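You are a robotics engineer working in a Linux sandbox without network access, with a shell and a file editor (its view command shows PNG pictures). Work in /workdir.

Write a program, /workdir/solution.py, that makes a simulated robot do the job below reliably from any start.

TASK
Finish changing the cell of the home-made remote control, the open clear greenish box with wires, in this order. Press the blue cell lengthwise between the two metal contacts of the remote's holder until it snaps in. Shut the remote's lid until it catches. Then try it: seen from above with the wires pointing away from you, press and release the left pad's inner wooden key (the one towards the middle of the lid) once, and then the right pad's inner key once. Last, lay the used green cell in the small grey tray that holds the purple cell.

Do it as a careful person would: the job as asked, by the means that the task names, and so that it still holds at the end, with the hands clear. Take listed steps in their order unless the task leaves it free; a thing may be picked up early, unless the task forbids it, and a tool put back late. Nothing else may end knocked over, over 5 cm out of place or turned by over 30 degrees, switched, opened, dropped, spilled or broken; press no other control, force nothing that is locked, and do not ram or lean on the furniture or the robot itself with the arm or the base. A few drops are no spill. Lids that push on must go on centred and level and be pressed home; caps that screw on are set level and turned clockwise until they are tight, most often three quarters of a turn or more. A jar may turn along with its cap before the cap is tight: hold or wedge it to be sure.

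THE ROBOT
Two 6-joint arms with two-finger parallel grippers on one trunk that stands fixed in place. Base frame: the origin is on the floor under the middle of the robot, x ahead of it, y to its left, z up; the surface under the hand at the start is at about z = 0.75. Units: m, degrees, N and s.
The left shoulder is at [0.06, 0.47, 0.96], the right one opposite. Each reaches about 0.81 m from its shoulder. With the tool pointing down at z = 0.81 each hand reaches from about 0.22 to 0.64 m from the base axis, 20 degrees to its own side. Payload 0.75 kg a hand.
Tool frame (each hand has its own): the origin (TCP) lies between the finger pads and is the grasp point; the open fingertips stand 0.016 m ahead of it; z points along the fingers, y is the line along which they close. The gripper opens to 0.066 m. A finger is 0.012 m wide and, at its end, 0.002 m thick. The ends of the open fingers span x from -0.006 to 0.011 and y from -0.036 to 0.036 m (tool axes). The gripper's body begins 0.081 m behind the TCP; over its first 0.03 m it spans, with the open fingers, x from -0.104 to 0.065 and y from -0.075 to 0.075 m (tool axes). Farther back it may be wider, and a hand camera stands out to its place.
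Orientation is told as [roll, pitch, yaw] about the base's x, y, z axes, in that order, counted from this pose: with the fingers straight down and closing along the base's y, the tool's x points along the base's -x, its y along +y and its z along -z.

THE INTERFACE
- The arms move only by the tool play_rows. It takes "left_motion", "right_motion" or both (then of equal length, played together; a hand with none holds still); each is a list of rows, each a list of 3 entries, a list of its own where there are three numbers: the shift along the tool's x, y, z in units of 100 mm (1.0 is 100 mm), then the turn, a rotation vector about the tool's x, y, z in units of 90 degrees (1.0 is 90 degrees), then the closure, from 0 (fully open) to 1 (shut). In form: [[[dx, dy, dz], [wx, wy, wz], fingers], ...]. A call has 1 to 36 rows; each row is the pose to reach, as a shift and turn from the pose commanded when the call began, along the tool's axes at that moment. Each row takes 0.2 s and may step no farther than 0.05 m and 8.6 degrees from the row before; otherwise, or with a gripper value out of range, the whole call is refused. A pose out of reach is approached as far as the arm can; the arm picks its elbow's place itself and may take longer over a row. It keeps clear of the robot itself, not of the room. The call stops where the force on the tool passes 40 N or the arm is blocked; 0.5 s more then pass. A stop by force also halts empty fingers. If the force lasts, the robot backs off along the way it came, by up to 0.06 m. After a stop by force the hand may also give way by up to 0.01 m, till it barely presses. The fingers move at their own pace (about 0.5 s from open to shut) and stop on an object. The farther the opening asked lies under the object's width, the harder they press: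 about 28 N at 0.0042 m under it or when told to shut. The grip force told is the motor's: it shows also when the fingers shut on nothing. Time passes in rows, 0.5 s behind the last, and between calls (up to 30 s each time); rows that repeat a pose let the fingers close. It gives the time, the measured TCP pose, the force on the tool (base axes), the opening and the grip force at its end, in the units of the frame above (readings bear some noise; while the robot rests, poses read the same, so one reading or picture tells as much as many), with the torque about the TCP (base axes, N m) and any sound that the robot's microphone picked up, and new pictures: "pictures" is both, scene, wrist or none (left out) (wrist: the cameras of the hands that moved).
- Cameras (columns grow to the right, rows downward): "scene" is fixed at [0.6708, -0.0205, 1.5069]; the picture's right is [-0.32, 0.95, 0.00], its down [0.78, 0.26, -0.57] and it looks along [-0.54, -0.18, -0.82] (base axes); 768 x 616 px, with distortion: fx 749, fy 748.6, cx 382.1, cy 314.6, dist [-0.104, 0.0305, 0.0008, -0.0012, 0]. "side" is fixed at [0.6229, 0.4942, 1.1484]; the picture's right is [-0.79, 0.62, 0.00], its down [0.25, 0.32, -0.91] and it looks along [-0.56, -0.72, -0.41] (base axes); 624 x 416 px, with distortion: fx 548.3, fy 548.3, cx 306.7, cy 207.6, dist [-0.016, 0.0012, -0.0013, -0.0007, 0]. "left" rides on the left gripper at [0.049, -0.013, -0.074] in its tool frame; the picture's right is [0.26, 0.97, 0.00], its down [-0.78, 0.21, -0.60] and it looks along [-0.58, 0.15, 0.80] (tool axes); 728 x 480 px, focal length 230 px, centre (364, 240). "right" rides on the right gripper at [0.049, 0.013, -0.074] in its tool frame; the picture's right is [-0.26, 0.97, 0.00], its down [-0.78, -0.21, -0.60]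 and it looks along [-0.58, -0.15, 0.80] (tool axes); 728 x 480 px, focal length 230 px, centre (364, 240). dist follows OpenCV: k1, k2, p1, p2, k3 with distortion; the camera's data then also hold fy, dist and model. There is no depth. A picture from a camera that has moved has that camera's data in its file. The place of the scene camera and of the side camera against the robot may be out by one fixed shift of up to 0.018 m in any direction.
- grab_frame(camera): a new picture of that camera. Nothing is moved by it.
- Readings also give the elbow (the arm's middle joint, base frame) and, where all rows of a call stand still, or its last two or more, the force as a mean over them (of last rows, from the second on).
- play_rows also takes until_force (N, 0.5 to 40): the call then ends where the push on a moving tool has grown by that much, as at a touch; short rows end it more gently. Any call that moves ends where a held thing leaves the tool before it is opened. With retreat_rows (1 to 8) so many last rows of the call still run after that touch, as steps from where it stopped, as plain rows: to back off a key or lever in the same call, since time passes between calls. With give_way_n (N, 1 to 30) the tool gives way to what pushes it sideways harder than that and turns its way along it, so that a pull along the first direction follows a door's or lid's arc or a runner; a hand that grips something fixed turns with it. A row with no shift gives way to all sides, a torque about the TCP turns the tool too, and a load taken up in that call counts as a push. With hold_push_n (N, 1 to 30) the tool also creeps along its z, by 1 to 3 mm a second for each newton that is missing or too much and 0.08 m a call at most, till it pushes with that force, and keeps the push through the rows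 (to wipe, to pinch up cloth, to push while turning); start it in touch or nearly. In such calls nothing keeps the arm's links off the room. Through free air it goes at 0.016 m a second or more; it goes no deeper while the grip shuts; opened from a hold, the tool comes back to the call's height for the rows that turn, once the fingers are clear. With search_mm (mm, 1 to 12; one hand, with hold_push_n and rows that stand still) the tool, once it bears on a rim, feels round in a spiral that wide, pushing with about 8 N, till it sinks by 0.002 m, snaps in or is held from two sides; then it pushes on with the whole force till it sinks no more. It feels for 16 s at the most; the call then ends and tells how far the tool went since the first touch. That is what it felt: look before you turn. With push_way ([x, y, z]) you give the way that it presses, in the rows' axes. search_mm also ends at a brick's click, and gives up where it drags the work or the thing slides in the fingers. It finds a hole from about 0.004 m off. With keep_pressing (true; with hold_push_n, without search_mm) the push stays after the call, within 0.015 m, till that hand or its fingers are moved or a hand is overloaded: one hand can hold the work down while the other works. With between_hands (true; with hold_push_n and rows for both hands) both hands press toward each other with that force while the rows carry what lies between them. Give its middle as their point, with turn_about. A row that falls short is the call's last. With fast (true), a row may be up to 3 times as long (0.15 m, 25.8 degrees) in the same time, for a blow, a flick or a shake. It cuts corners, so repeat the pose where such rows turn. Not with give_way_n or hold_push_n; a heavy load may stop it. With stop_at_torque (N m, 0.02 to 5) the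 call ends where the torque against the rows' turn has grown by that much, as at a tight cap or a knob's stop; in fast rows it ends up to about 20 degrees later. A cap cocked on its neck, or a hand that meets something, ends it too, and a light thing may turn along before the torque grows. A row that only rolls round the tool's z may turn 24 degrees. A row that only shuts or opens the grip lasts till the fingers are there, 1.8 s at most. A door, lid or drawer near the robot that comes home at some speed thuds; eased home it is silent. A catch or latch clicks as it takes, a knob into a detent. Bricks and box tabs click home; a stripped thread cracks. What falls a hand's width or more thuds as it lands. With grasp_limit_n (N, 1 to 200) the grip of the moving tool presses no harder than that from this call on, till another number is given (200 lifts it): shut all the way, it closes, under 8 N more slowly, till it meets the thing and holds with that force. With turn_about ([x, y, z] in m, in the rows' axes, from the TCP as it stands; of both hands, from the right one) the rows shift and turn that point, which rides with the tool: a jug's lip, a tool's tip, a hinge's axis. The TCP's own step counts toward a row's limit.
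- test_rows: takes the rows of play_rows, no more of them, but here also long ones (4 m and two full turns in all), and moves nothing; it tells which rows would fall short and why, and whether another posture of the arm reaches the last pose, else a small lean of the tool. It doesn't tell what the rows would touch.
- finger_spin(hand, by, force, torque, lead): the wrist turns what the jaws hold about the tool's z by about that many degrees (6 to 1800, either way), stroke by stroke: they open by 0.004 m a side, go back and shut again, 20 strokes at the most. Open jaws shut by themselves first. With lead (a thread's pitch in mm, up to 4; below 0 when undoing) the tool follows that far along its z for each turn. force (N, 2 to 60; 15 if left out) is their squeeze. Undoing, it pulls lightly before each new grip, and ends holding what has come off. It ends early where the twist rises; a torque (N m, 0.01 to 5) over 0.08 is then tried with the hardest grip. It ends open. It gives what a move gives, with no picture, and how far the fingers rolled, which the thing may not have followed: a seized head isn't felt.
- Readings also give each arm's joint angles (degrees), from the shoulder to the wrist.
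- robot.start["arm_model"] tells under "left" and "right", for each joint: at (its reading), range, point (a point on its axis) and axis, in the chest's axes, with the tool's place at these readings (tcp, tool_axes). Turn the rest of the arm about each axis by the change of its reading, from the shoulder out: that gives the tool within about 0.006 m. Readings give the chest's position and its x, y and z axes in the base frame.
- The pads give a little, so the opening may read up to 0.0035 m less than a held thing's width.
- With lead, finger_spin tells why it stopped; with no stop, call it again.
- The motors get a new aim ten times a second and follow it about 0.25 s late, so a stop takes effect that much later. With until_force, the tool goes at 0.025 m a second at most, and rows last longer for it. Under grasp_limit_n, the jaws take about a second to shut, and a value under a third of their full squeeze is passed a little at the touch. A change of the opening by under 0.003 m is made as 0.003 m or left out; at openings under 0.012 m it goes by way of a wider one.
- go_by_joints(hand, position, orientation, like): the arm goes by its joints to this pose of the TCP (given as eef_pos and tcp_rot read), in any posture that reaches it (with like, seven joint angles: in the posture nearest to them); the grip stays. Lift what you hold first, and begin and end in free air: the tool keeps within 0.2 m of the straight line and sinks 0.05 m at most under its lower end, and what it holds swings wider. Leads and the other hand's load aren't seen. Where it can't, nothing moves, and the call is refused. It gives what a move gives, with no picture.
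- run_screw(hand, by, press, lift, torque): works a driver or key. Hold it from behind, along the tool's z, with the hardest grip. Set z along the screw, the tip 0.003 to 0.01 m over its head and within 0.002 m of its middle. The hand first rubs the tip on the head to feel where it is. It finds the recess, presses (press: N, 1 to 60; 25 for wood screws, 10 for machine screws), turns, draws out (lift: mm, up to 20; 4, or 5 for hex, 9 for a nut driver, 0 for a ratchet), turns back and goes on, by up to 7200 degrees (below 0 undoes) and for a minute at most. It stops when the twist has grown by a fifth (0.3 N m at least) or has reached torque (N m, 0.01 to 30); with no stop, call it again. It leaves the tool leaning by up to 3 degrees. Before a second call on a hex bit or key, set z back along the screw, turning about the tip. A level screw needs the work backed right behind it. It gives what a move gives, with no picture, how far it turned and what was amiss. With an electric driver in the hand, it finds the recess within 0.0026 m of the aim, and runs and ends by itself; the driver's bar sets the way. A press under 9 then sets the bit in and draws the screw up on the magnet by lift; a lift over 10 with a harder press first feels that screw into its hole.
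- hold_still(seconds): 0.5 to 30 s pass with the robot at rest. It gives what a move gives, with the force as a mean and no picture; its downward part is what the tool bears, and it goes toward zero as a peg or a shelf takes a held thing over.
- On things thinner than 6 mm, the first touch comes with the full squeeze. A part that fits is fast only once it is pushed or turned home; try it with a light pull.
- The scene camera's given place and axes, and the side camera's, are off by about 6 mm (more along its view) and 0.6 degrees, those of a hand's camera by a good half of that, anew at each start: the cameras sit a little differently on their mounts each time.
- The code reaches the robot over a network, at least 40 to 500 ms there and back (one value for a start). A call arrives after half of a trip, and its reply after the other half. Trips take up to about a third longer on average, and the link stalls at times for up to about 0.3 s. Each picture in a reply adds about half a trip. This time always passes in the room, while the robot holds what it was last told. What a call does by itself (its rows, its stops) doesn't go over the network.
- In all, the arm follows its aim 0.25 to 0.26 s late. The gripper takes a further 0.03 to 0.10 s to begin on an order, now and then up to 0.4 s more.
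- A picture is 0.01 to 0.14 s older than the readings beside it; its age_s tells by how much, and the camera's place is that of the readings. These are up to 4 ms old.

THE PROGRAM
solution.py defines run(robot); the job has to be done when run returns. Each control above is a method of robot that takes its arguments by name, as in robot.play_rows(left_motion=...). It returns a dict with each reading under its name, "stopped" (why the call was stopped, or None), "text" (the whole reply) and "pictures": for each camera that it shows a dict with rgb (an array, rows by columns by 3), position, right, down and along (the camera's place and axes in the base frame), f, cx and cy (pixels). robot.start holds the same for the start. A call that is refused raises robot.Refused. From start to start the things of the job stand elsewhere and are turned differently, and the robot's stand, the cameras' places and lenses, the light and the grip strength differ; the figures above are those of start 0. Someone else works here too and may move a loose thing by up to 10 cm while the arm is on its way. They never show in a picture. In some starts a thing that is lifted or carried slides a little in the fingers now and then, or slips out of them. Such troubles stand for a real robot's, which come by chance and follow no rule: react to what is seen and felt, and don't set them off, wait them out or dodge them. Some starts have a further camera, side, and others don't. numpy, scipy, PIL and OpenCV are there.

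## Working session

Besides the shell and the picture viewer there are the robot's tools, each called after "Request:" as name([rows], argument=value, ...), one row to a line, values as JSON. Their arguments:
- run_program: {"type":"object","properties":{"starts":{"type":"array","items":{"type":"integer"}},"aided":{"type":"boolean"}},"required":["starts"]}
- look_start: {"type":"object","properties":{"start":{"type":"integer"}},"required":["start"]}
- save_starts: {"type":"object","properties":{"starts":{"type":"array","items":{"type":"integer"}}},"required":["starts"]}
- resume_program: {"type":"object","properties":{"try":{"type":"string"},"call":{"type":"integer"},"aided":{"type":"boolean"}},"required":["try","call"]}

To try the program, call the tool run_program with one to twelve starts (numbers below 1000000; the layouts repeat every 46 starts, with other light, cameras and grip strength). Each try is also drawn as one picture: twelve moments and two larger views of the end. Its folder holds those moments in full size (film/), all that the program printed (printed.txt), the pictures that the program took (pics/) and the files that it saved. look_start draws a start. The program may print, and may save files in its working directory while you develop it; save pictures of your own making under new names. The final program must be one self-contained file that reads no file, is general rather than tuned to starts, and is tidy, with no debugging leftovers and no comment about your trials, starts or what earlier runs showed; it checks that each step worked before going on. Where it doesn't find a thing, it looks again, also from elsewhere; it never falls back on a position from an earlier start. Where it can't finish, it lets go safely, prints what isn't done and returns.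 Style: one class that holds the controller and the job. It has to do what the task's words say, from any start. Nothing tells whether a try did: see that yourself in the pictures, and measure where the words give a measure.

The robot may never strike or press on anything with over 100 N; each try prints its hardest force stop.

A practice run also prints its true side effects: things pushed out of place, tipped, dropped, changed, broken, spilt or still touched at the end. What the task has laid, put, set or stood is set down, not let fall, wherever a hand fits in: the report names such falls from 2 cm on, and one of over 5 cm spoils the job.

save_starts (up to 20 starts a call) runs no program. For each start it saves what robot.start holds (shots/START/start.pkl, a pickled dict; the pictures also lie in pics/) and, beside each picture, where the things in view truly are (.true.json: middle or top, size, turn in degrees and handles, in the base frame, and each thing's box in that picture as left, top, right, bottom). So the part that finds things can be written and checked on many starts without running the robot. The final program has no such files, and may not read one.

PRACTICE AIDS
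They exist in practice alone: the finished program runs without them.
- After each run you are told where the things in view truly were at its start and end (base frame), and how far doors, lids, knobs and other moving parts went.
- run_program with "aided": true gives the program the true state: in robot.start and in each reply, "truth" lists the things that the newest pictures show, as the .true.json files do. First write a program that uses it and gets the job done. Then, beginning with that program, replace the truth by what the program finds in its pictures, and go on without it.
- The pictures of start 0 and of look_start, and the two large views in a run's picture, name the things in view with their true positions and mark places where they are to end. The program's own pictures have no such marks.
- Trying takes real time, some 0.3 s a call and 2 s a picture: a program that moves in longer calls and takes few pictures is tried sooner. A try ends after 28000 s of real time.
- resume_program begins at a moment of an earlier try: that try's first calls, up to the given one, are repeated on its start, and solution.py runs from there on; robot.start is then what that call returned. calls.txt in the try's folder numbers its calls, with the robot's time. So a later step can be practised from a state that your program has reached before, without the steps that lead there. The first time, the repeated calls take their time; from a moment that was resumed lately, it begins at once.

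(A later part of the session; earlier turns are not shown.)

Request:
run_program(starts=[469,515,561,482,528,491,537,583,629,307,467,210], aided=true)

```text
start 469: the program ran to its end; ended at 737 s after 395 calls; force stops 0; side effects: none; picture: runs/081_start469/film.png
truly, at the start (base frame, m): remote control middle [0.496, 0.001, 0.76], turned 97.0 degrees; remote control lid middle [0.557, 0.007, 0.792], turned to 120.3 degrees (shut 0.0, open 125.0); left pad inner key middle [0.567, -0.01, 0.795], slid to -0.0 (shut 0.0, open 0.002); right pad inner key middle [0.562, 0.031, 0.797], slid to -0.0 (shut 0.0, open 0.002); lithium cell middle [0.27, -0.059, 0.757], turned 41.0 degrees; cell tray top [0.34, 0.05, 0.753], turned -90.0 degrees; blue and red wire middle [0.388, 0.054, 0.762]; green and black wire middle [0.39, 0.054, 0.761]; near gear motor middle [0.439, 0.085, 0.755], turned -62.0 degrees; craft stick middle [0.44, 0.135, 0.751], turned -87.0 degrees; near gear motor flag middle [0.459, 0.095, 0.755], turned to 0.0 degrees (shut 0.0, open 360.0); lithium cell middle [0.364, 0.05, 0.761], turned -89.0 degrees; near small motor middle [0.445, 0.065, 0.758], turned -80.0 degrees; near small motor flag middle [0.45, 0.066, 0.758], turned to -0.0 degrees (shut 0.0, open 360.0); craft stick middle [0.447, 0.162, 0.751], turned -80.0 degrees; craft stick middle [0.454, 0.189, 0.751], turned -87.0 degrees
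truly, at the end (base frame, m): remote control middle [0.405, -0.072, 0.76], turned 62.0 degrees; remote control lid middle [0.406, -0.073, 0.77], turned to -0.0 degrees (shut 0.0, open 125.0); left pad inner key middle [0.392, -0.086, 0.775], slid to -0.0 (shut 0.0, open 0.002); right pad inner key middle [0.409, -0.049, 0.775], slid to -0.0 (shut 0.0, open 0.002); lithium cell middle [0.321, 0.082, 0.761], turned -98.0 degrees; cell tray top [0.32, 0.085, 0.753], turned -97.0 degrees; craft stick offcut middle [0.375, 0.45, 0.751], turned -18.0 degrees; spare motor middle [0.385, -0.46, 0.758], turned -30.0 degrees; solder coil middle [0.44, -0.49, 0.754], turned -90.0 degrees; spare motor middle [0.39, -0.56, 0.758], turned -110.0 degrees; cardboard plate middle [0.45, 0.34, 0.751], turned -86.0 degrees; cardboard plate middle [0.45, 0.52, 0.751], turned -97.0 degrees; craft stick offcut middle [0.375, 0.252, 0.751], turned 10.0 degrees; brass tip cleaner middle [0.525, -0.465, 0.761], turned -90.0 degrees; craft stick offcut middle [0.525, 0.435, 0.751], turned -75.0 degrees; craft stick middle [0.44, 0.216, 0.751], turned -82.0 degrees
truly, parts that move: remote control lid turns from 0 (shut) to 125 (open) degrees: 120.3 at the start, -0 to 125 on the way, -0 at the end; left pad inner key slides from 0 (shut) to 2 (open) mm: -0 at the start, -0 to 1.5 on the way, -0 at the end; right pad inner key slides from 0 (shut) to 2 (open) mm: -0 at the start, -0 to 1.5 on the way, -0 at the end; near gear motor flag turns from 0 (shut) to 360 (open) degrees: 0 at the start, 0 to 0 on the way, 0 at the end; near small motor flag turns from 0 (shut) to 360 (open) degrees: -0 at the start, -0 to 56769.6 on the way, 56769.6 at the end; far gear motor flag turns from 0 (shut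) to 360 (open) degrees: -0 at the start, -0 to -0 on the way, 0 at the end; test button slides from 0 (shut) to 2 (open) mm: -0 at the start, -0 to -0 on the way, -0 at the end; right pad forward key slides from 0 (shut) to 2 (open) mm: -0 at the start, -0 to -0 on the way, -0 at the end
Setback: the blue cell did not snap in.
The job is done.

start 515: the program ran to its end; ended at 388 s after 241 calls; force stops 0; side effects: none; picture: runs/081_start515/film.png
truly, at the start (base frame, m): remote control middle [0.496, 0.001, 0.76], turned 97.0 degrees; remote control lid middle [0.557, 0.007, 0.792], turned to 120.3 degrees (shut 0.0, open 125.0); left pad inner key middle [0.567, -0.01, 0.795], slid to -0.0 (shut 0.0, open 0.002); right pad inner key middle [0.562, 0.031, 0.797], slid to -0.0 (shut 0.0, open 0.002); lithium cell middle [0.27, -0.059, 0.757], turned 41.0 degrees; cell tray top [0.34, 0.05, 0.753], turned -90.0 degrees; lithium cell middle [0.3, -0.22, 0.757], turned -90.0 degrees; far gear motor flag middle [0.47, -0.103, 0.755], turned to -0.0 degrees (shut 0.0, open 360.0); craft stick offcut middle [0.375, 0.252, 0.751], turned 10.0 degrees; craft stick middle [0.44, 0.216, 0.751], turned -82.0 degrees; craft stick middle [0.447, 0.162, 0.751], turned -80.0 degrees; craft stick middle [0.454, 0.189, 0.751], turned -87.0 degrees; craft stick middle [0.44, 0.135, 0.751], turned -87.0 degrees; far gear motor middle [0.488, -0.09, 0.755], turned 123.0 degrees; blue and red wire middle [0.388, 0.054, 0.762]; near gear motor middle [0.439, 0.085, 0.755], turned -62.0 degrees
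truly, at the end (base frame, m): remote control middle [0.471, 0.038, 0.76], turned 73.0 degrees; remote control lid middle [0.472, 0.037, 0.77], turned to -0.0 degrees (shut 0.0, open 125.0); left pad inner key middle [0.46, 0.022, 0.775], slid to -0.0 (shut 0.0, open 0.002); right pad inner key middle [0.471, 0.061, 0.775], slid to -0.0 (shut 0.0, open 0.002); lithium cell middle [0.339, 0.045, 0.761], turned 89.0 degrees; cell tray top [0.339, 0.046, 0.753], turned -90.0 degrees; spare motor middle [0.385, -0.46, 0.758], turned -30.0 degrees; craft stick offcut middle [0.375, 0.45, 0.751], turned -18.0 degrees; solder coil middle [0.44, -0.49, 0.754], turned -90.0 degrees; spare motor middle [0.39, -0.56, 0.758], turned -110.0 degrees; cardboard plate middle [0.45, 0.34, 0.751], turned -86.0 degrees; cardboard plate middle [0.45, 0.52, 0.751], turned -97.0 degrees; craft stick offcut middle [0.375, 0.252, 0.751], turned 10.0 degrees; brass tip cleaner middle [0.525, -0.465, 0.761], turned -90.0 degrees; craft stick middle [0.44, 0.216, 0.751], turned -82.0 degrees; test button middle [0.581, -0.392, 0.765], slid to -0.0 (shut 0.0, open 0.002)
truly, parts that move: remote control lid turns from 0 (shut) to 125 (open) degrees: 120.3 at the start, -0 to 125 on the way, -0 at the end; left pad inner key slides from 0 (shut) to 2 (open) mm: -0 at the start, -0 to 1.5 on the way, -0 at the end; right pad inner key slides from 0 (shut) to 2 (open) mm: -0 at the start, -0 to 1.5 on the way, -0 at the end; far gear motor flag turns from 0 (shut) to 360 (open) degrees: -0 at the start, -0 to -0 on the way, -0 at the end; far small motor flag turns from 0 (shut) to 360 (open) degrees: -6 at the start, -6 to 49617.6 on the way, 49617.6 at the end; left pad outer key slides from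 0 (shut) to 2 (open) mm: -0 at the start, -0 to -0 on the way, -0 at the end; left pad forward key slides from 0 (shut) to 2 (open) mm: -0 at the start, -0 to -0 on the way, -0 at the end; test button slides from 0 (shut) to 2 (open) mm: -0 at the start, -0 to -0 on the way, -0 at the end
The job is done.

start 561: the program ran to its end; ended at 444 s after 248 calls; force stops 0; side effects: none; picture: runs/081_start561/film.png
truly, at the start (base frame, m): remote control middle [0.496, 0.001, 0.76], turned 97.0 degrees; remote control lid middle [0.557, 0.007, 0.792], turned to 120.3 degrees (shut 0.0, open 125.0); left pad inner key middle [0.567, -0.01, 0.795], slid to -0.0 (shut 0.0, open 0.002); right pad inner key middle [0.562, 0.031, 0.797], slid to -0.0 (shut 0.0, open 0.002); lithium cell middle [0.27, -0.059, 0.757], turned 41.0 degrees; cell tray top [0.34, 0.05, 0.753], turned -90.0 degrees; craft stick middle [0.447, 0.162, 0.751], turned -80.0 degrees; craft stick middle [0.44, 0.135, 0.751], turned -87.0 degrees; craft stick middle [0.44, 0.216, 0.751], turned -82.0 degrees; craft stick middle [0.454, 0.189, 0.751], turned -87.0 degrees; craft stick offcut middle [0.375, 0.252, 0.751], turned 10.0 degrees; lithium cell middle [0.3, -0.22, 0.757], turned -90.0 degrees; blue and red wire middle [0.388, 0.054, 0.762]; near gear motor middle [0.439, 0.085, 0.755], turned -62.0 degrees; green and black wire middle [0.39, 0.054, 0.761]; near gear motor flag middle [0.459, 0.095, 0.755], turned to 0.0 degrees (shut 0.0, open 360.0)
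truly, at the end (base frame, m): remote control middle [0.502, 0.006, 0.76], turned 93.0 degrees; remote control lid middle [0.503, 0.005, 0.77], turned to -0.0 degrees (shut 0.0, open 125.0); left pad inner key middle [0.497, -0.013, 0.775], slid to -0.0 (shut 0.0, open 0.002); right pad inner key middle [0.494, 0.028, 0.775], slid to -0.0 (shut 0.0, open 0.002); lithium cell middle [0.326, 0.048, 0.761], turned 87.0 degrees; cell tray top [0.327, 0.046, 0.753], turned -91.0 degrees; spare motor middle [0.385, -0.46, 0.758], turned -30.0 degrees; craft stick offcut middle [0.375, 0.45, 0.751], turned -18.0 degrees; solder coil middle [0.44, -0.49, 0.754], turned -90.0 degrees; spare motor middle [0.39, -0.56, 0.758], turned -110.0 degrees; cardboard plate middle [0.45, 0.34, 0.751], turned -86.0 degrees; craft stick offcut middle [0.375, 0.252, 0.751], turned 10.0 degrees; brass tip cleaner middle [0.525, -0.465, 0.761], turned -90.0 degrees; craft stick middle [0.44, 0.216, 0.751], turned -82.0 degrees; test button middle [0.581, -0.392, 0.765], slid to -0.0 (shut 0.0, open 0.002); cell tester middle [0.585, -0.372, 0.762], turned -98.0 degrees
truly, parts that move: remote control lid turns from 0 (shut) to 125 (open) degrees: 120.3 at the start, -0 to 125 on the way, -0 at the end; left pad inner key slides from 0 (shut) to 2 (open) mm: -0 at the start, -0 to 1.5 on the way, -0 at the end; right pad inner key slides from 0 (shut) to 2 (open) mm: -0 at the start, -0 to 1.5 on the way, -0 at the end; near gear motor flag turns from 0 (shut) to 360 (open) degrees: 0 at the start, 0 to 0 on the way, 0 at the end; far gear motor flag turns from 0 (shut) to 360 (open) degrees: -0 at the start, -0 to -0 on the way, -0 at the end; far small motor flag turns from 0 (shut)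 to 360 (open) degrees: -6 at the start, -6 to 52021 on the way, 52021 at the end; left pad outer key slides from 0 (shut) to 2 (open) mm: -0 at the start, -0 to -0 on the way, -0 at the end; left pad forward key slides from 0 (shut) to 2 (open) mm: -0 at the start, -0 to -0 on the way, -0 at the end
Setback: the hand did not settle at the tray.
The job is done.

start 482: the program ran to its end; ended at 248 s after 178 calls; force stops 0; side effects: none; picture: runs/081_start482/film.png
truly, at the start (base frame, m): remote control middle [0.399, 0.014, 0.779], turned 56.0 degrees; remote control lid middle [0.456, -0.025, 0.773], turned to 122.2 degrees (shut 0.0, open 125.0); left pad inner key middle [0.453, -0.044, 0.771], slid to -0.0 (shut 0.0, open 0.002); right pad inner key middle [0.477, -0.011, 0.773], slid to -0.0 (shut 0.0, open 0.002); lithium cell middle [0.303, 0.083, 0.757], turned -96.0 degrees; cell tray top [0.39, 0.15, 0.753], turned -90.0 degrees; lithium cell middle [0.414, 0.15, 0.761], turned -89.0 degrees; cell tray middle [0.39, 0.15, 0.757], turned -90.0 degrees; lithium cell middle [0.35, -0.12, 0.757], turned -90.0 degrees; craft stick middle [0.49, 0.235, 0.751], turned -87.0 degrees; left pad outer key middle [0.439, -0.068, 0.771], slid to -0.0 (shut 0.0, open 0.002); left pad forward key middle [0.457, -0.063, 0.777], slid to -0.0 (shut 0.0, open 0.002); craft stick middle [0.497, 0.262, 0.751], turned -80.0 degrees; left pad reverse key middle [0.436, -0.049, 0.765], slid to -0.0 (shut 0.0, open 0.002); craft stick offcut middle [0.425, 0.352, 0.751], turned 10.0 degrees; craft stick middle [0.504, 0.289, 0.751], turned -87.0 degrees
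truly, at the end (base frame, m): remote control middle [0.388, 0.026, 0.771], turned 54.0 degrees; remote control lid middle [0.39, 0.022, 0.781], turned to -0.0 degrees (shut 0.0, open 125.0); left pad inner key middle [0.376, 0.011, 0.787], slid to -0.0 (shut 0.0, open 0.002); right pad inner key middle [0.398, 0.044, 0.789], slid to -0.0 (shut 0.0, open 0.002); lithium cell middle [0.388, 0.147, 0.761], turned -90.0 degrees; cell tray top [0.39, 0.15, 0.753], turned -90.0 degrees; spare motor middle [0.44, -0.46, 0.758], turned -110.0 degrees; craft stick offcut middle [0.425, 0.352, 0.751], turned 10.0 degrees; spare motor middle [0.435, -0.36, 0.758], turned -30.0 degrees; craft stick offcut middle [0.425, 0.55, 0.751], turned -18.0 degrees; solder coil middle [0.49, -0.39, 0.754], turned -90.0 degrees; cardboard plate middle [0.5, 0.44, 0.751], turned -86.0 degrees; craft stick middle [0.49, 0.316, 0.751], turned -82.0 degrees; craft stick middle [0.504, 0.289, 0.751], turned -87.0 degrees; pliers middle [0.454, -0.632, 0.756], turned -78.0 degrees; craft stick middle [0.497, 0.262, 0.751], turned -80.0 degrees
truly, parts that move: remote control lid turns from 0 (shut) to 125 (open) degrees: 122.2 at the start, -0 to 125 on the way, -0 at the end; left pad inner key slides from 0 (shut) to 2 (open) mm: -0 at the start, -0 to 1.5 on the way, -0 at the end; right pad inner key slides from 0 (shut) to 2 (open) mm: -0 at the start, -0 to 1.5 on the way, -0 at the end; left pad outer key slides from 0 (shut) to 2 (open) mm: -0 at the start, -0 to -0 on the way, -0 at the end; left pad forward key slides from 0 (shut) to 2 (open) mm: -0 at the start, -0 to -0 on the way, -0 at the end; left pad reverse key slides from 0 (shut) to 2 (open) mm: -0 at the start, -0 to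 -0 on the way, -0 at the end; test button slides from 0 (shut) to 2 (open) mm: -0 at the start, -0 to -0 on the way, -0 at the end; right pad reverse key slides from 0 (shut) to 2 (open) mm: -0 at the start, -0 to -0 on the way, -0 at the end
The job is done.

start 528: the program ran to its end; ended at 315 s after 235 calls; force stops 0; side effects: none; picture: runs/081_start528/film.png
truly, at the start (base frame, m): remote control middle [0.399, 0.014, 0.779], turned 56.0 degrees; remote control lid middle [0.456, -0.025, 0.773], turned to 122.2 degrees (shut 0.0, open 125.0); left pad inner key middle [0.453, -0.044, 0.771], slid to -0.0 (shut 0.0, open 0.002); right pad inner key middle [0.477, -0.011, 0.773], slid to -0.0 (shut 0.0, open 0.002); lithium cell middle [0.303, 0.083, 0.757], turned -96.0 degrees; cell tray top [0.39, 0.15, 0.753], turned -90.0 degrees; lithium cell middle [0.35, -0.12, 0.757], turned -90.0 degrees; lithium cell middle [0.414, 0.15, 0.761], turned -89.0 degrees; cell tray middle [0.39, 0.15, 0.757], turned -90.0 degrees; left pad outer key middle [0.439, -0.068, 0.771], slid to -0.0 (shut 0.0, open 0.002); green and black wire middle [0.421, 0.036, 0.764]; left pad forward key middle [0.457, -0.063, 0.777], slid to -0.0 (shut 0.0, open 0.002); blue and red wire middle [0.425, 0.036, 0.765]; near small motor middle [0.401, 0.025, 0.758], turned -9.0 degrees; left pad reverse key middle [0.436, -0.049, 0.765], slid to -0.0 (shut 0.0, open 0.002); blue and red wire middle [0.501, 0.044, 0.769]
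truly, at the end (base frame, m): remote control middle [0.385, 0.025, 0.771], turned 50.0 degrees; remote control lid middle [0.388, 0.022, 0.781], turned to -0.0 degrees (shut 0.0, open 125.0); left pad inner key middle [0.372, 0.011, 0.787], slid to -0.0 (shut 0.0, open 0.002); right pad inner key middle [0.397, 0.043, 0.789], slid to -0.0 (shut 0.0, open 0.002); lithium cell middle [0.388, 0.151, 0.761], turned 90.0 degrees; cell tray top [0.39, 0.15, 0.753], turned -90.0 degrees; spare motor middle [0.44, -0.46, 0.758], turned -110.0 degrees; spare motor middle [0.435, -0.36, 0.758], turned -30.0 degrees; craft stick offcut middle [0.425, 0.352, 0.751], turned 10.0 degrees; craft stick offcut middle [0.425, 0.55, 0.751], turned -18.0 degrees; solder coil middle [0.49, -0.39, 0.754], turned -90.0 degrees; cardboard plate middle [0.5, 0.44, 0.751], turned -86.0 degrees; craft stick middle [0.49, 0.316, 0.751], turned -82.0 degrees; craft stick middle [0.504, 0.289, 0.751], turned -87.0 degrees; pliers middle [0.454, -0.632, 0.756], turned -78.0 degrees; craft stick middle [0.497, 0.262, 0.751], turned -80.0 degrees
truly, parts that move: remote control lid turns from 0 (shut) to 125 (open) degrees: 122.2 at the start, -0 to 125 on the way, -0 at the end; left pad inner key slides from 0 (shut) to 2 (open) mm: -0 at the start, -0 to 1.5 on the way, -0 at the end; right pad inner key slides from 0 (shut) to 2 (open) mm: -0 at the start, -0 to 1.5 on the way, -0 at the end; left pad outer key slides from 0 (shut) to 2 (open) mm: -0 at the start, -0 to -0 on the way, -0 at the end; left pad forward key slides from 0 (shut) to 2 (open) mm: -0 at the start, -0 to -0 on the way, -0 at the end; left pad reverse key slides from 0 (shut) to 2 (open) mm: -0 at the start, -0 to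 -0 on the way, -0 at the end; right pad forward key slides from 0 (shut) to 2 (open) mm: -0 at the start, -0 to -0 on the way, -0 at the end; test button slides from 0 (shut) to 2 (open) mm: -0 at the start, -0 to -0 on the way, -0 at the end
The job is done.

start 491: the program ran to its end; ended at 519 s after 307 calls; force stops 0; side effects: none; picture: runs/081_start491/film.png
truly, at the start (base frame, m): remote control middle [0.465, -0.027, 0.76], turned 110.0 degrees; remote control lid middle [0.523, -0.007, 0.792], turned to 121.1 degrees (shut 0.0, open 125.0); left pad inner key middle [0.537, -0.02, 0.795], slid to -0.0 (shut 0.0, open 0.002); right pad inner key middle [0.523, 0.018, 0.796], slid to -0.0 (shut 0.0, open 0.002); lithium cell middle [0.302, 0.051, 0.757], turned -80.0 degrees; cell tray top [0.39, 0.1, 0.753], turned -90.0 degrees; lithium cell middle [0.414, 0.1, 0.761], turned -89.0 degrees; cell tray middle [0.39, 0.1, 0.757], turned -90.0 degrees; right pad outer key middle [0.514, 0.041, 0.796], slid to -0.0 (shut 0.0, open 0.002); near small motor flag middle [0.41, -0.007, 0.759], turned to 2.7 degrees (shut 0.0, open 360.0); right pad forward key middle [0.526, 0.032, 0.808], slid to -0.0 (shut 0.0, open 0.002); near small motor middle [0.411, -0.011, 0.76], turned 16.0 degrees; lithium cell middle [0.35, -0.17, 0.757], turned -90.0 degrees; blue and red wire middle [0.313, -0.027, 0.753]; green and black wire middle [0.312, -0.029, 0.753]; far gear motor middle [0.359, -0.032, 0.755], turned -81.0 degrees
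truly, at the end (base frame, m): remote control middle [0.431, -0.117, 0.76], turned 87.0 degrees; remote control lid middle [0.432, -0.118, 0.77], turned to -0.0 degrees (shut 0.0, open 125.0); left pad inner key middle [0.425, -0.135, 0.775], slid to -0.0 (shut 0.0, open 0.002); right pad inner key middle [0.425, -0.094, 0.775], slid to -0.0 (shut 0.0, open 0.002); lithium cell middle [0.389, 0.099, 0.761], turned 91.0 degrees; cell tray top [0.39, 0.1, 0.753], turned -90.0 degrees; spare motor middle [0.435, -0.41, 0.758], turned -30.0 degrees; craft stick offcut middle [0.425, 0.5, 0.751], turned -18.0 degrees; spare motor middle [0.44, -0.51, 0.758], turned -110.0 degrees; craft stick offcut middle [0.425, 0.302, 0.751], turned 10.0 degrees; solder coil middle [0.49, -0.44, 0.754], turned -90.0 degrees; cardboard plate middle [0.5, 0.39, 0.751], turned -86.0 degrees; craft stick middle [0.49, 0.266, 0.751], turned -82.0 degrees; cardboard plate middle [0.5, 0.57, 0.751], turned -97.0 degrees; left pad outer key middle [0.422, -0.163, 0.775], slid to -0.0 (shut 0.0, open 0.002); blue and red wire middle [0.347, -0.139, 0.768]
truly, parts that move: remote control lid turns from 0 (shut) to 125 (open) degrees: 121.1 at the start, -0 to 125 on the way, -0 at the end; left pad inner key slides from 0 (shut) to 2 (open) mm: -0 at the start, -0 to 1.5 on the way, -0 at the end; right pad inner key slides from 0 (shut) to 2 (open) mm: -0 at the start, -0 to 1.5 on the way, -0 at the end; right pad outer key slides from 0 (shut) to 2 (open) mm: -0 at the start, -0 to -0 on the way, -0 at the end; near small motor flag turns from 0 (shut) to 360 (open) degrees: 2.7 at the start, -0.9 to 53347.3 on the way, 53347.3 at the end; right pad forward key slides from 0 (shut) to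 2 (open) mm: -0 at the start, -0 to -0 on the way, -0 at the end; far small motor flag turns from 0 (shut) to 360 (open) degrees: -0 at the start, -0 to 53943.5 on the way, 53943.5 at the end; test button slides from 0 (shut) to 2 (open) mm: -0 at the start, -0 to -0 on the way, -0 at the end
Setback: the blue cell is not where it was.
Setback: the blue cell is not where it was.
Setback: the blue cell is not where it was.
The job is done.

start 537: the program ran to its end; ended at 590 s after 393 calls; force stops 0; side effects: none; picture: runs/081_start537/film.png
truly, at the start (base frame, m): remote control middle [0.465, -0.027, 0.76], turned 110.0 degrees; remote control lid middle [0.523, -0.007, 0.792], turned to 121.1 degrees (shut 0.0, open 125.0); left pad inner key middle [0.537, -0.02, 0.795], slid to -0.0 (shut 0.0, open 0.002); right pad inner key middle [0.523, 0.018, 0.796], slid to -0.0 (shut 0.0, open 0.002); lithium cell middle [0.302, 0.051, 0.757], turned -80.0 degrees; cell tray top [0.39, 0.1, 0.753], turned -90.0 degrees; lithium cell middle [0.35, -0.17, 0.757], turned -90.0 degrees; far small motor middle [0.374, -0.047, 0.758], turned -72.0 degrees; far small motor flag middle [0.379, -0.045, 0.758], turned to -0.0 degrees (shut 0.0, open 360.0); far gear motor middle [0.359, -0.032, 0.755], turned -81.0 degrees; green and black wire middle [0.312, -0.029, 0.753]; blue and red wire middle [0.313, -0.027, 0.753]; far gear motor flag middle [0.381, -0.028, 0.755], turned to -0.0 degrees (shut 0.0, open 360.0); green and black wire middle [0.456, -0.057, 0.772]; lithium cell middle [0.414, 0.1, 0.761], turned -89.0 degrees; cell tray middle [0.39, 0.1, 0.757], turned -90.0 degrees
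truly, at the end (base frame, m): remote control middle [0.34, -0.203, 0.769], turned 88.0 degrees; remote control lid middle [0.344, -0.204, 0.779], turned to 0.0 degrees (shut 0.0, open 125.0); left pad inner key middle [0.338, -0.221, 0.785], slid to -0.0 (shut 0.0, open 0.002); right pad inner key middle [0.338, -0.181, 0.786], slid to -0.0 (shut 0.0, open 0.002); lithium cell middle [0.389, 0.101, 0.761], turned 90.0 degrees; cell tray top [0.39, 0.1, 0.753], turned -90.0 degrees; left pad outer key middle [0.336, -0.249, 0.786], slid to -0.0 (shut 0.0, open 0.002); spare motor middle [0.435, -0.41, 0.758], turned -30.0 degrees; left pad forward key middle [0.324, -0.234, 0.789], slid to -0.0 (shut 0.0, open 0.002); left pad reverse key middle [0.35, -0.235, 0.782], slid to -0.0 (shut 0.0, open 0.002); craft stick offcut middle [0.425, 0.5, 0.751], turned -18.0 degrees; green and black wire middle [0.293, -0.22, 0.78]; blue and red wire middle [0.294, -0.221, 0.779]; spare motor middle [0.44, -0.51, 0.758], turned -110.0 degrees; wire snippet middle [0.46, -0.379, 0.751], turned -70.0 degrees; craft stick offcut middle [0.425, 0.302, 0.751], turned 10.0 degrees
truly, parts that move: remote control lid turns from 0 (shut) to 125 (open) degrees: 121.1 at the start, 0 to 125 on the way, 0 at the end; left pad inner key slides from 0 (shut) to 2 (open) mm: -0 at the start, -0 to 1.5 on the way, -0 at the end; right pad inner key slides from 0 (shut) to 2 (open) mm: -0 at the start, -0 to 1.5 on the way, -0 at the end; far small motor flag turns from 0 (shut) to 360 (open) degrees: -0 at the start, -47.6 to 73156.1 on the way, 73156.1 at the end; far gear motor flag turns from 0 (shut) to 360 (open) degrees: -0 at the start, -0 to -0 on the way, -0 at the end; test button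 slides from 0 (shut) to 2 (open) mm: -0 at the start, -0 to -0 on the way, -0 at the end; left pad forward key slides from 0 (shut) to 2 (open) mm: -0 at the start, -0 to -0 on the way, -0 at the end; right pad forward key slides from 0 (shut) to 2 (open) mm: -0 at the start, -0 to -0 on the way, -0 at the end
Setback: the remote has moved out of reach for this grip.
Setback: the blue cell is not where it was.
The job is done.

start 583: the program ran to its end; ended at 343 s after 247 calls; force stops 0; side effects: none; picture: runs/081_start583/film.png
truly, at the start (base frame, m): remote control middle [0.465, -0.027, 0.76], turned 110.0 degrees; remote control lid middle [0.523, -0.007, 0.792], turned to 121.1 degrees (shut 0.0, open 125.0); left pad inner key middle [0.537, -0.02, 0.795], slid to -0.0 (shut 0.0, open 0.002); right pad inner key middle [0.523, 0.018, 0.796], slid to -0.0 (shut 0.0, open 0.002); lithium cell middle [0.302, 0.051, 0.757], turned -80.0 degrees; cell tray top [0.39, 0.1, 0.753], turned -90.0 degrees; lithium cell middle [0.35, -0.17, 0.757], turned -90.0 degrees; green and black wire middle [0.456, -0.057, 0.772]; blue and red wire middle [0.468, -0.064, 0.77]; far small motor middle [0.374, -0.047, 0.758], turned -72.0 degrees; far small motor flag middle [0.379, -0.046, 0.758], turned to -0.0 degrees (shut 0.0, open 360.0); near gear motor flag middle [0.503, -0.108, 0.755], turned to 0.0 degrees (shut 0.0, open 360.0); far gear motor middle [0.359, -0.032, 0.755], turned -81.0 degrees; lithium cell middle [0.414, 0.1, 0.761], turned -89.0 degrees; cell tray middle [0.39, 0.1, 0.757], turned -90.0 degrees; far gear motor flag middle [0.381, -0.028, 0.755], turned to -0.0 degrees (shut 0.0, open 360.0)
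truly, at the end (base frame, m): remote control middle [0.443, -0.108, 0.76], turned 107.0 degrees; remote control lid middle [0.444, -0.109, 0.77], turned to -0.0 degrees (shut 0.0, open 125.0); left pad inner key middle [0.443, -0.127, 0.775], slid to -0.0 (shut 0.0, open 0.002); right pad inner key middle [0.43, -0.089, 0.775], slid to -0.0 (shut 0.0, open 0.002); lithium cell middle [0.389, 0.097, 0.761], turned 89.0 degrees; cell tray top [0.39, 0.1, 0.753], turned -90.0 degrees; spare motor middle [0.435, -0.41, 0.758], turned -30.0 degrees; craft stick offcut middle [0.425, 0.5, 0.751], turned -18.0 degrees; spare motor middle [0.44, -0.51, 0.758], turned -110.0 degrees; craft stick offcut middle [0.425, 0.302, 0.751], turned 10.0 degrees; solder coil middle [0.49, -0.44, 0.754], turned -90.0 degrees; cardboard plate middle [0.5, 0.39, 0.751], turned -86.0 degrees; craft stick middle [0.49, 0.266, 0.751], turned -82.0 degrees; blue and red wire middle [0.398, -0.167, 0.771]; cardboard plate middle [0.5, 0.57, 0.751], turned -97.0 degrees; green and black wire middle [0.399, -0.162, 0.772]
truly, parts that move: remote control lid turns from 0 (shut) to 125 (open) degrees: 121.1 at the start, -0 to 125 on the way, -0 at the end; left pad inner key slides from 0 (shut) to 2 (open) mm: -0 at the start, -0 to 1.5 on the way, -0 at the end; right pad inner key slides from 0 (shut) to 2 (open) mm: -0 at the start, -0 to 1.5 on the way, -0 at the end; far small motor flag turns from 0 (shut) to 360 (open) degrees: -0 at the start, -0 to 42101.6 on the way, 42101.6 at the end; near gear motor flag turns from 0 (shut) to 360 (open) degrees: 0 at the start, 0 to 0 on the way, 0 at the end; far gear motor flag turns from 0 (shut) to 360 (open) degrees: -0 at the start, -0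 to -0 on the way, -0 at the end; test button slides from 0 (shut) to 2 (open) mm: -0 at the start, -0 to -0 on the way, -0 at the end; left pad forward key slides from 0 (shut) to 2 (open) mm: -0 at the start, -0 to -0 on the way, -0 at the end
Setback: the remote is not where it was.
The job is done.

start 629: the program ran to its end; ended at 323 s after 200 calls; force stops 0; side effects: none; picture: runs/081_start629/film.png
truly, at the start (base frame, m): remote control middle [0.465, -0.027, 0.76], turned 110.0 degrees; remote control lid middle [0.523, -0.007, 0.792], turned to 121.1 degrees (shut 0.0, open 125.0); left pad inner key middle [0.537, -0.02, 0.795], slid to -0.0 (shut 0.0, open 0.002); right pad inner key middle [0.523, 0.018, 0.796], slid to -0.0 (shut 0.0, open 0.002); lithium cell middle [0.302, 0.051, 0.757], turned -80.0 degrees; cell tray top [0.39, 0.1, 0.753], turned -90.0 degrees; lithium cell middle [0.414, 0.1, 0.761], turned -89.0 degrees; cell tray middle [0.39, 0.1, 0.757], turned -90.0 degrees; lithium cell middle [0.35, -0.17, 0.757], turned -90.0 degrees; craft stick middle [0.49, 0.185, 0.751], turned -87.0 degrees; right pad outer key middle [0.514, 0.041, 0.796], slid to -0.0 (shut 0.0, open 0.002); right pad forward key middle [0.526, 0.032, 0.808], slid to -0.0 (shut 0.0, open 0.002); craft stick middle [0.497, 0.212, 0.751], turned -80.0 degrees; right pad reverse key middle [0.513, 0.026, 0.785], slid to -0.0 (shut 0.0, open 0.002); craft stick middle [0.504, 0.239, 0.751], turned -87.0 degrees; green and black wire middle [0.456, -0.057, 0.772]
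truly, at the end (base frame, m): remote control middle [0.464, -0.075, 0.76], turned 102.0 degrees; remote control lid middle [0.465, -0.075, 0.77], turned to -0.0 degrees (shut 0.0, open 125.0); left pad inner key middle [0.463, -0.094, 0.775], slid to -0.0 (shut 0.0, open 0.002); right pad inner key middle [0.453, -0.055, 0.775], slid to -0.0 (shut 0.0, open 0.002); lithium cell middle [0.391, 0.1, 0.761], turned 90.0 degrees; cell tray top [0.39, 0.1, 0.753], turned -90.0 degrees; spare motor middle [0.435, -0.41, 0.758], turned -30.0 degrees; craft stick offcut middle [0.425, 0.5, 0.751], turned -18.0 degrees; spare motor middle [0.44, -0.51, 0.758], turned -110.0 degrees; wire snippet middle [0.46, -0.38, 0.751], turned -70.0 degrees; craft stick offcut middle [0.425, 0.302, 0.751], turned 10.0 degrees; solder coil middle [0.49, -0.44, 0.754], turned -90.0 degrees; cardboard plate middle [0.5, 0.39, 0.751], turned -86.0 degrees; craft stick middle [0.49, 0.266, 0.751], turned -82.0 degrees; cardboard plate middle [0.5, 0.57, 0.751], turned -97.0 degrees; brass tip cleaner middle [0.575, -0.415, 0.761], turned -90.0 degrees
truly, parts that move: remote control lid turns from 0 (shut) to 125 (open) degrees: 121.1 at the start, -0 to 125 on the way, -0 at the end; left pad inner key slides from 0 (shut) to 2 (open) mm: -0 at the start, -0 to 1.5 on the way, -0 at the end; right pad inner key slides from 0 (shut) to 2 (open) mm: -0 at the start, -0 to 1.5 on the way, -0 at the end; right pad outer key slides from 0 (shut) to 2 (open) mm: -0 at the start, -0 to -0 on the way, -0 at the end; right pad forward key slides from 0 (shut) to 2 (open) mm: -0 at the start, -0 to -0 on the way, -0 at the end; right pad reverse key slides from 0 (shut) to 2 (open) mm: -0 at the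 start, -0 to -0 on the way, -0 at the end; near small motor flag turns from 0 (shut) to 360 (open) degrees: 2.7 at the start, 2.7 to 51960.7 on the way, 51960.7 at the end; far small motor flag turns from 0 (shut) to 360 (open) degrees: -0 at the start, -0 to 52543.2 on the way, 52543.2 at the end
The job is done.

start 307: the program ran to its end; ended at 442 s after 263 calls; force stops 0; side effects: none; picture: runs/081_start307/film.png
truly, at the start (base frame, m): remote control middle [0.465, -0.027, 0.76], turned 110.0 degrees; remote control lid middle [0.523, -0.007, 0.792], turned to 121.1 degrees (shut 0.0, open 125.0); left pad inner key middle [0.537, -0.02, 0.795], slid to -0.0 (shut 0.0, open 0.002); right pad inner key middle [0.523, 0.018, 0.796], slid to -0.0 (shut 0.0, open 0.002); lithium cell middle [0.302, 0.051, 0.757], turned -80.0 degrees; cell tray top [0.39, 0.1, 0.753], turned -90.0 degrees; lithium cell middle [0.414, 0.1, 0.761], turned -89.0 degrees; cell tray middle [0.39, 0.1, 0.757], turned -90.0 degrees; craft stick middle [0.49, 0.185, 0.751], turned -87.0 degrees; lithium cell middle [0.35, -0.17, 0.757], turned -90.0 degrees; craft stick middle [0.497, 0.212, 0.751], turned -80.0 degrees; craft stick offcut middle [0.425, 0.302, 0.751], turned 10.0 degrees; right pad outer key middle [0.514, 0.041, 0.796], slid to -0.0 (shut 0.0, open 0.002); craft stick middle [0.504, 0.239, 0.751], turned -87.0 degrees; craft stick middle [0.49, 0.266, 0.751], turned -82.0 degrees; right pad forward key middle [0.526, 0.032, 0.808], slid to -0.0 (shut 0.0, open 0.002)
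truly, at the end (base frame, m): remote control middle [0.416, -0.089, 0.76], turned 89.0 degrees; remote control lid middle [0.417, -0.09, 0.77], turned to -0.0 degrees (shut 0.0, open 125.0); left pad inner key middle [0.41, -0.107, 0.775], slid to -0.0 (shut 0.0, open 0.002); right pad inner key middle [0.409, -0.067, 0.775], slid to -0.0 (shut 0.0, open 0.002); lithium cell middle [0.39, 0.1, 0.761], turned 89.0 degrees; cell tray top [0.39, 0.1, 0.753], turned -90.0 degrees; spare motor middle [0.435, -0.41, 0.758], turned -30.0 degrees; craft stick offcut middle [0.425, 0.5, 0.751], turned -18.0 degrees; spare motor middle [0.44, -0.51, 0.758], turned -110.0 degrees; craft stick offcut middle [0.425, 0.302, 0.751], turned 10.0 degrees; solder coil middle [0.49, -0.44, 0.754], turned -90.0 degrees; cardboard plate middle [0.5, 0.39, 0.751], turned -86.0 degrees; craft stick middle [0.49, 0.266, 0.751], turned -82.0 degrees; cardboard plate middle [0.5, 0.57, 0.751], turned -97.0 degrees; near gear motor flag middle [0.373, -0.163, 0.755], turned to 0.0 degrees (shut 0.0, open 360.0); brass tip cleaner middle [0.575, -0.415, 0.761], turned -90.0 degrees
truly, parts that move: remote control lid turns from 0 (shut) to 125 (open) degrees: 121.1 at the start, -0 to 125 on the way, -0 at the end; left pad inner key slides from 0 (shut) to 2 (open) mm: -0 at the start, -0 to 1.5 on the way, -0 at the end; right pad inner key slides from 0 (shut) to 2 (open) mm: -0 at the start, -0 to 1.5 on the way, -0 at the end; right pad outer key slides from 0 (shut) to 2 (open) mm: -0 at the start, -0 to -0 on the way, -0 at the end; right pad forward key slides from 0 (shut) to 2 (open) mm: -0 at the start, -0 to -0 on the way, -0 at the end; far small motor flag turns from 0 (shut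) to 360 (open) degrees: -0 at the start, -0 to 65690.8 on the way, 65690.8 at the end; near gear motor flag turns from 0 (shut) to 360 (open) degrees: 0 at the start, 0 to 0 on the way, 0 at the end; far gear motor flag turns from 0 (shut) to 360 (open) degrees: -0 at the start, -0 to -0 on the way, -0 at the end
Setback: the right arm was stopped (stopped in row 5 (right hand): the held thing left the tool; the commanded pose is now the measured one).
The job is done.

start 467: the program ran to its end; ended at 283 s after 193 calls; force stops 0; side effects: none; picture: runs/081_start467/film.png
truly, at the start (base frame, m): remote control middle [0.512, 0.024, 0.76], turned 102.0 degrees; remote control lid middle [0.572, 0.037, 0.792], turned to 120.2 degrees (shut 0.0, open 125.0); left pad inner key middle [0.583, 0.021, 0.795], slid to -0.0 (shut 0.0, open 0.002); right pad inner key middle [0.575, 0.061, 0.797], slid to -0.0 (shut 0.0, open 0.002); lithium cell middle [0.324, 0.022, 0.757], turned 74.0 degrees; cell tray top [0.39, 0.05, 0.753], turned -90.0 degrees; lithium cell middle [0.35, -0.22, 0.757], turned -90.0 degrees; blue and red wire middle [0.399, 0.057, 0.768]; green and black wire middle [0.401, 0.057, 0.769]; lithium cell middle [0.414, 0.05, 0.761], turned -89.0 degrees; cell tray middle [0.39, 0.05, 0.757], turned -90.0 degrees; blue and red wire middle [0.546, -0.084, 0.753]; green and black wire middle [0.548, -0.085, 0.753]; near small motor middle [0.455, 0.084, 0.758], turned -76.0 degrees; near small motor flag middle [0.46, 0.085, 0.758], turned to -0.0 degrees (shut 0.0, open 360.0); far gear motor flag middle [0.563, -0.121, 0.755], turned to -0.0 degrees (shut 0.0, open 360.0)
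truly, at the end (base frame, m): remote control middle [0.501, 0.029, 0.76], turned 104.0 degrees; remote control lid middle [0.503, 0.028, 0.77], turned to -0.0 degrees (shut 0.0, open 125.0); left pad inner key middle [0.501, 0.01, 0.775], slid to -0.0 (shut 0.0, open 0.002); right pad inner key middle [0.489, 0.049, 0.775], slid to -0.0 (shut 0.0, open 0.002); lithium cell middle [0.39, 0.051, 0.763], turned -92.0 degrees; cell tray top [0.389, 0.05, 0.753], turned -90.0 degrees; spare motor middle [0.435, -0.46, 0.758], turned -30.0 degrees; craft stick offcut middle [0.425, 0.45, 0.751], turned -18.0 degrees; spare motor middle [0.44, -0.56, 0.758], turned -110.0 degrees; solder coil middle [0.49, -0.49, 0.754], turned -90.0 degrees; craft stick offcut middle [0.425, 0.252, 0.751], turned 10.0 degrees; cardboard plate middle [0.5, 0.34, 0.751], turned -86.0 degrees; cardboard plate middle [0.5, 0.52, 0.751], turned -97.0 degrees; brass tip cleaner middle [0.575, -0.465, 0.761], turned -90.0 degrees; craft stick middle [0.49, 0.216, 0.751], turned -82.0 degrees; craft stick middle [0.504, 0.189, 0.751], turned -87.0 degrees
truly, parts that move: remote control lid turns from 0 (shut) to 125 (open) degrees: 120.2 at the start, -0 to 121.9 on the way, -0 at the end; left pad inner key slides from 0 (shut) to 2 (open) mm: -0 at the start, -0 to 1.5 on the way, -0 at the end; right pad inner key slides from 0 (shut) to 2 (open) mm: -0 at the start, -0 to 1.5 on the way, -0 at the end; near small motor flag turns from 0 (shut) to 360 (open) degrees: -0 at the start, -0 to 41633.9 on the way, 41633.9 at the end; far gear motor flag turns from 0 (shut) to 360 (open) degrees: -0 at the start, -0 to -0 on the way, -0 at the end; test button slides from 0 (shut) to 2 (open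) mm: -0 at the start, -0 to -0 on the way, -0 at the end; right pad forward key slides from 0 (shut) to 2 (open) mm: -0 at the start, -0 to -0 on the way, -0 at the end; right pad outer key slides from 0 (shut) to 2 (open) mm: -0 at the start, -0 to -0 on the way, -0 at the end
The job is done.

start 210: the program ran to its end; ended at 252 s after 175 calls; force stops 0; side effects: none; picture: runs/081_start210/film.png
truly, at the start (base frame, m): remote control middle [0.43, -0.091, 0.76], turned -75.0 degrees; remote control lid middle [0.371, -0.106, 0.792], turned to 120.2 degrees (shut 0.0, open 125.0); left pad inner key middle [0.359, -0.091, 0.795], slid to -0.0 (shut 0.0, open 0.002); right pad inner key middle [0.368, -0.131, 0.797], slid to -0.0 (shut 0.0, open 0.002); lithium cell middle [0.303, 0.047, 0.757], turned 63.0 degrees; cell tray top [0.39, 0.1, 0.753], turned -90.0 degrees; right pad forward key middle [0.365, -0.145, 0.809], slid to -0.0 (shut 0.0, open 0.002); right pad outer key middle [0.375, -0.154, 0.796], slid to -0.0 (shut 0.0, open 0.002); right pad reverse key middle [0.378, -0.14, 0.785], slid to -0.0 (shut 0.0, open 0.002); left pad forward key middle [0.348, -0.08, 0.808], slid to -0.0 (shut 0.0, open 0.002); lithium cell middle [0.35, -0.17, 0.757], turned -90.0 degrees; left pad outer key middle [0.351, -0.064, 0.797], slid to -0.0 (shut 0.0, open 0.002); left pad reverse key middle [0.361, -0.076, 0.785], slid to -0.0 (shut 0.0, open 0.002); near gear motor flag middle [0.48, -0.18, 0.755], turned to 0.0 degrees (shut 0.0, open 360.0); near small motor flag middle [0.484, -0.15, 0.758], turned to -0.0 degrees (shut 0.0, open 360.0); near small motor middle [0.489, -0.149, 0.758], turned 107.0 degrees
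truly, at the end (base frame, m): remote control middle [0.446, -0.091, 0.76], turned -78.0 degrees; remote control lid middle [0.444, -0.09, 0.77], turned to -0.0 degrees (shut 0.0, open 125.0); left pad inner key middle [0.447, -0.072, 0.775], slid to -0.0 (shut 0.0, open 0.002); right pad inner key middle [0.457, -0.111, 0.775], slid to -0.0 (shut 0.0, open 0.002); lithium cell middle [0.39, 0.098, 0.761], turned -91.0 degrees; cell tray top [0.39, 0.1, 0.753], turned -90.0 degrees; spare motor middle [0.435, -0.41, 0.758], turned -30.0 degrees; wire snippet middle [0.415, -0.469, 0.751], turned -20.0 degrees; craft stick offcut middle [0.425, 0.5, 0.751], turned -18.0 degrees; spare motor middle [0.44, -0.51, 0.758], turned -110.0 degrees; wire snippet middle [0.46, -0.38, 0.751], turned -70.0 degrees; craft stick offcut middle [0.425, 0.302, 0.751], turned 10.0 degrees; solder coil middle [0.49, -0.44, 0.754], turned -90.0 degrees; cardboard plate middle [0.5, 0.39, 0.751], turned -86.0 degrees; craft stick middle [0.49, 0.266, 0.751], turned -82.0 degrees; cardboard plate middle [0.5, 0.57, 0.751], turned -97.0 degrees
truly, parts that move: remote control lid turns from 0 (shut) to 125 (open) degrees: 120.2 at the start, -0 to 125 on the way, -0 at the end; left pad inner key slides from 0 (shut) to 2 (open) mm: -0 at the start, -0 to 1.5 on the way, -0 at the end; right pad inner key slides from 0 (shut) to 2 (open) mm: -0 at the start, -0 to 1.5 on the way, -0 at the end; right pad forward key slides from 0 (shut) to 2 (open) mm: -0 at the start, -0 to -0 on the way, -0 at the end; right pad outer key slides from 0 (shut) to 2 (open) mm: -0 at the start, -0 to -0 on the way, -0 at the end; right pad reverse key slides from 0 (shut) to 2 (open) mm: -0 at the start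, -0 to -0 on the way, -0 at the end; left pad forward key slides from 0 (shut) to 2 (open) mm: -0 at the start, -0 to -0 on the way, -0 at the end; left pad outer key slides from 0 (shut) to 2 (open) mm: -0 at the start, -0 to -0 on the way, -0 at the end
The job is done.
```

```bash
cd /workdir; grep -h TAP runs/081_start*/log.txt | awk '{print $2,$3}' | sort | uniq -c; grep -B7 "SETBACK" runs/081_start491/log.txt | grep -v "     move" | cut -c1-160; echo ======; grep -B7 "SETBACK.*not where" runs/081_start537/log.txt runs/081_start583/log.txt -h | grep -v "     move" | cut -c1-160
```

```text
     24 [2, 0]
   33 scene blue [1.0, 0.84] 0.1s at[ 330.7 -168.7  756.8] vs true[-4.3  1.3 -0.2]
   34 right blue [0.36, 0.83] 0.1s d[ 4.  -9.9  8.8] tip[-4.6  4.3 90.9]
find_plus_end right t=187/285
     groove 34 axis [-0.2  1. ] -0.24
pick blue t=187/286
   plan right total 0.4 here 0.0 side 1.0 off 0 pitch 0 roll 0
   35 right blue [0.29, 0.88] 0.1s NOT FOUND
SETBACK 190.0 RuntimeError('the blue cell is not where it was')
--
   36 right remote [0.85] 0.1s d[-0.6 -0.2 -0.5] tip[-23.1  -2.6 103.5] lid 125 rc [ 441 -113] 92
uncover_cell t=193/291
 inspect blue t=193/291
  survey blue t=193/291
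   37 scene blue [1.0, 0.84] 0.1s at[ 330.6 -168.6  756.3] vs true[-4.4  1.4 -0.7]
   38 right blue [0.15, 0.52] 0.1s NOT FOUND
SETBACK 203.1 RuntimeError('the blue cell is not where it was')
--
     groove 45 axis [-0.1  1. ] -0.23
pick blue t=236/324
   plan right total 0.4 here 0.0 side 1.0 off 0 pitch 0 roll 0
   46 right blue [0.65, 0.72] 0.1s d[ 3.4  2.  -0.4] tip[ 0.7 -2.7 96. ]
   47 right blue [0.6, 0.69] 0.1s d[-3.   3.8  3. ] tip[ 3.   2.4 43.7]
   48 right blue [0.52, 0.62] 0.1s d[ 0.1  1.9 -2.8] tip[ 2.7  0.3 20. ]
   49 right blue [0.27, 0.58] 0.2s NOT FOUND
SETBACK 248.6 RuntimeError('the blue cell is not where it was')
======
   FREE True -2.1
inspect remote t=344/560
   81 right remote [0.74] 0.1s d[-7.  -9.4  0.1] tip[-13.1  23.8  91. ] lid 125 rc [ 354 -202] 98
uncover_cell t=349/562
 inspect blue t=349/562
   82 right blue [0.16, 0.53] 0.1s NOT FOUND
SETBACK 354.2 RuntimeError('the blue cell is not where it was')
--
   47 right remote [0.71] 0.1s d[0.4 0.5 0. ] tip[-13.9  -3.5  16.8] lid 125 rc [464 -78] 95
   48 right remote [0.71] 0.1s d[-0.1  0.1  0.1] tip[-14.4  -3.3  15. ] lid 125 rc [464 -78] 95
   49 right remote [-0.04, 0.73] 1.4s d[ 8.9 11.3  3.3] tip[-26.3   7.5  14.7] lid 125 rc [474 -67] 93
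   FREE False 0.0
   50 right remote [0.04, 0.16] 1.7s NOT FOUND
SETBACK 160.8 RuntimeError('the remote is not where it was')
```

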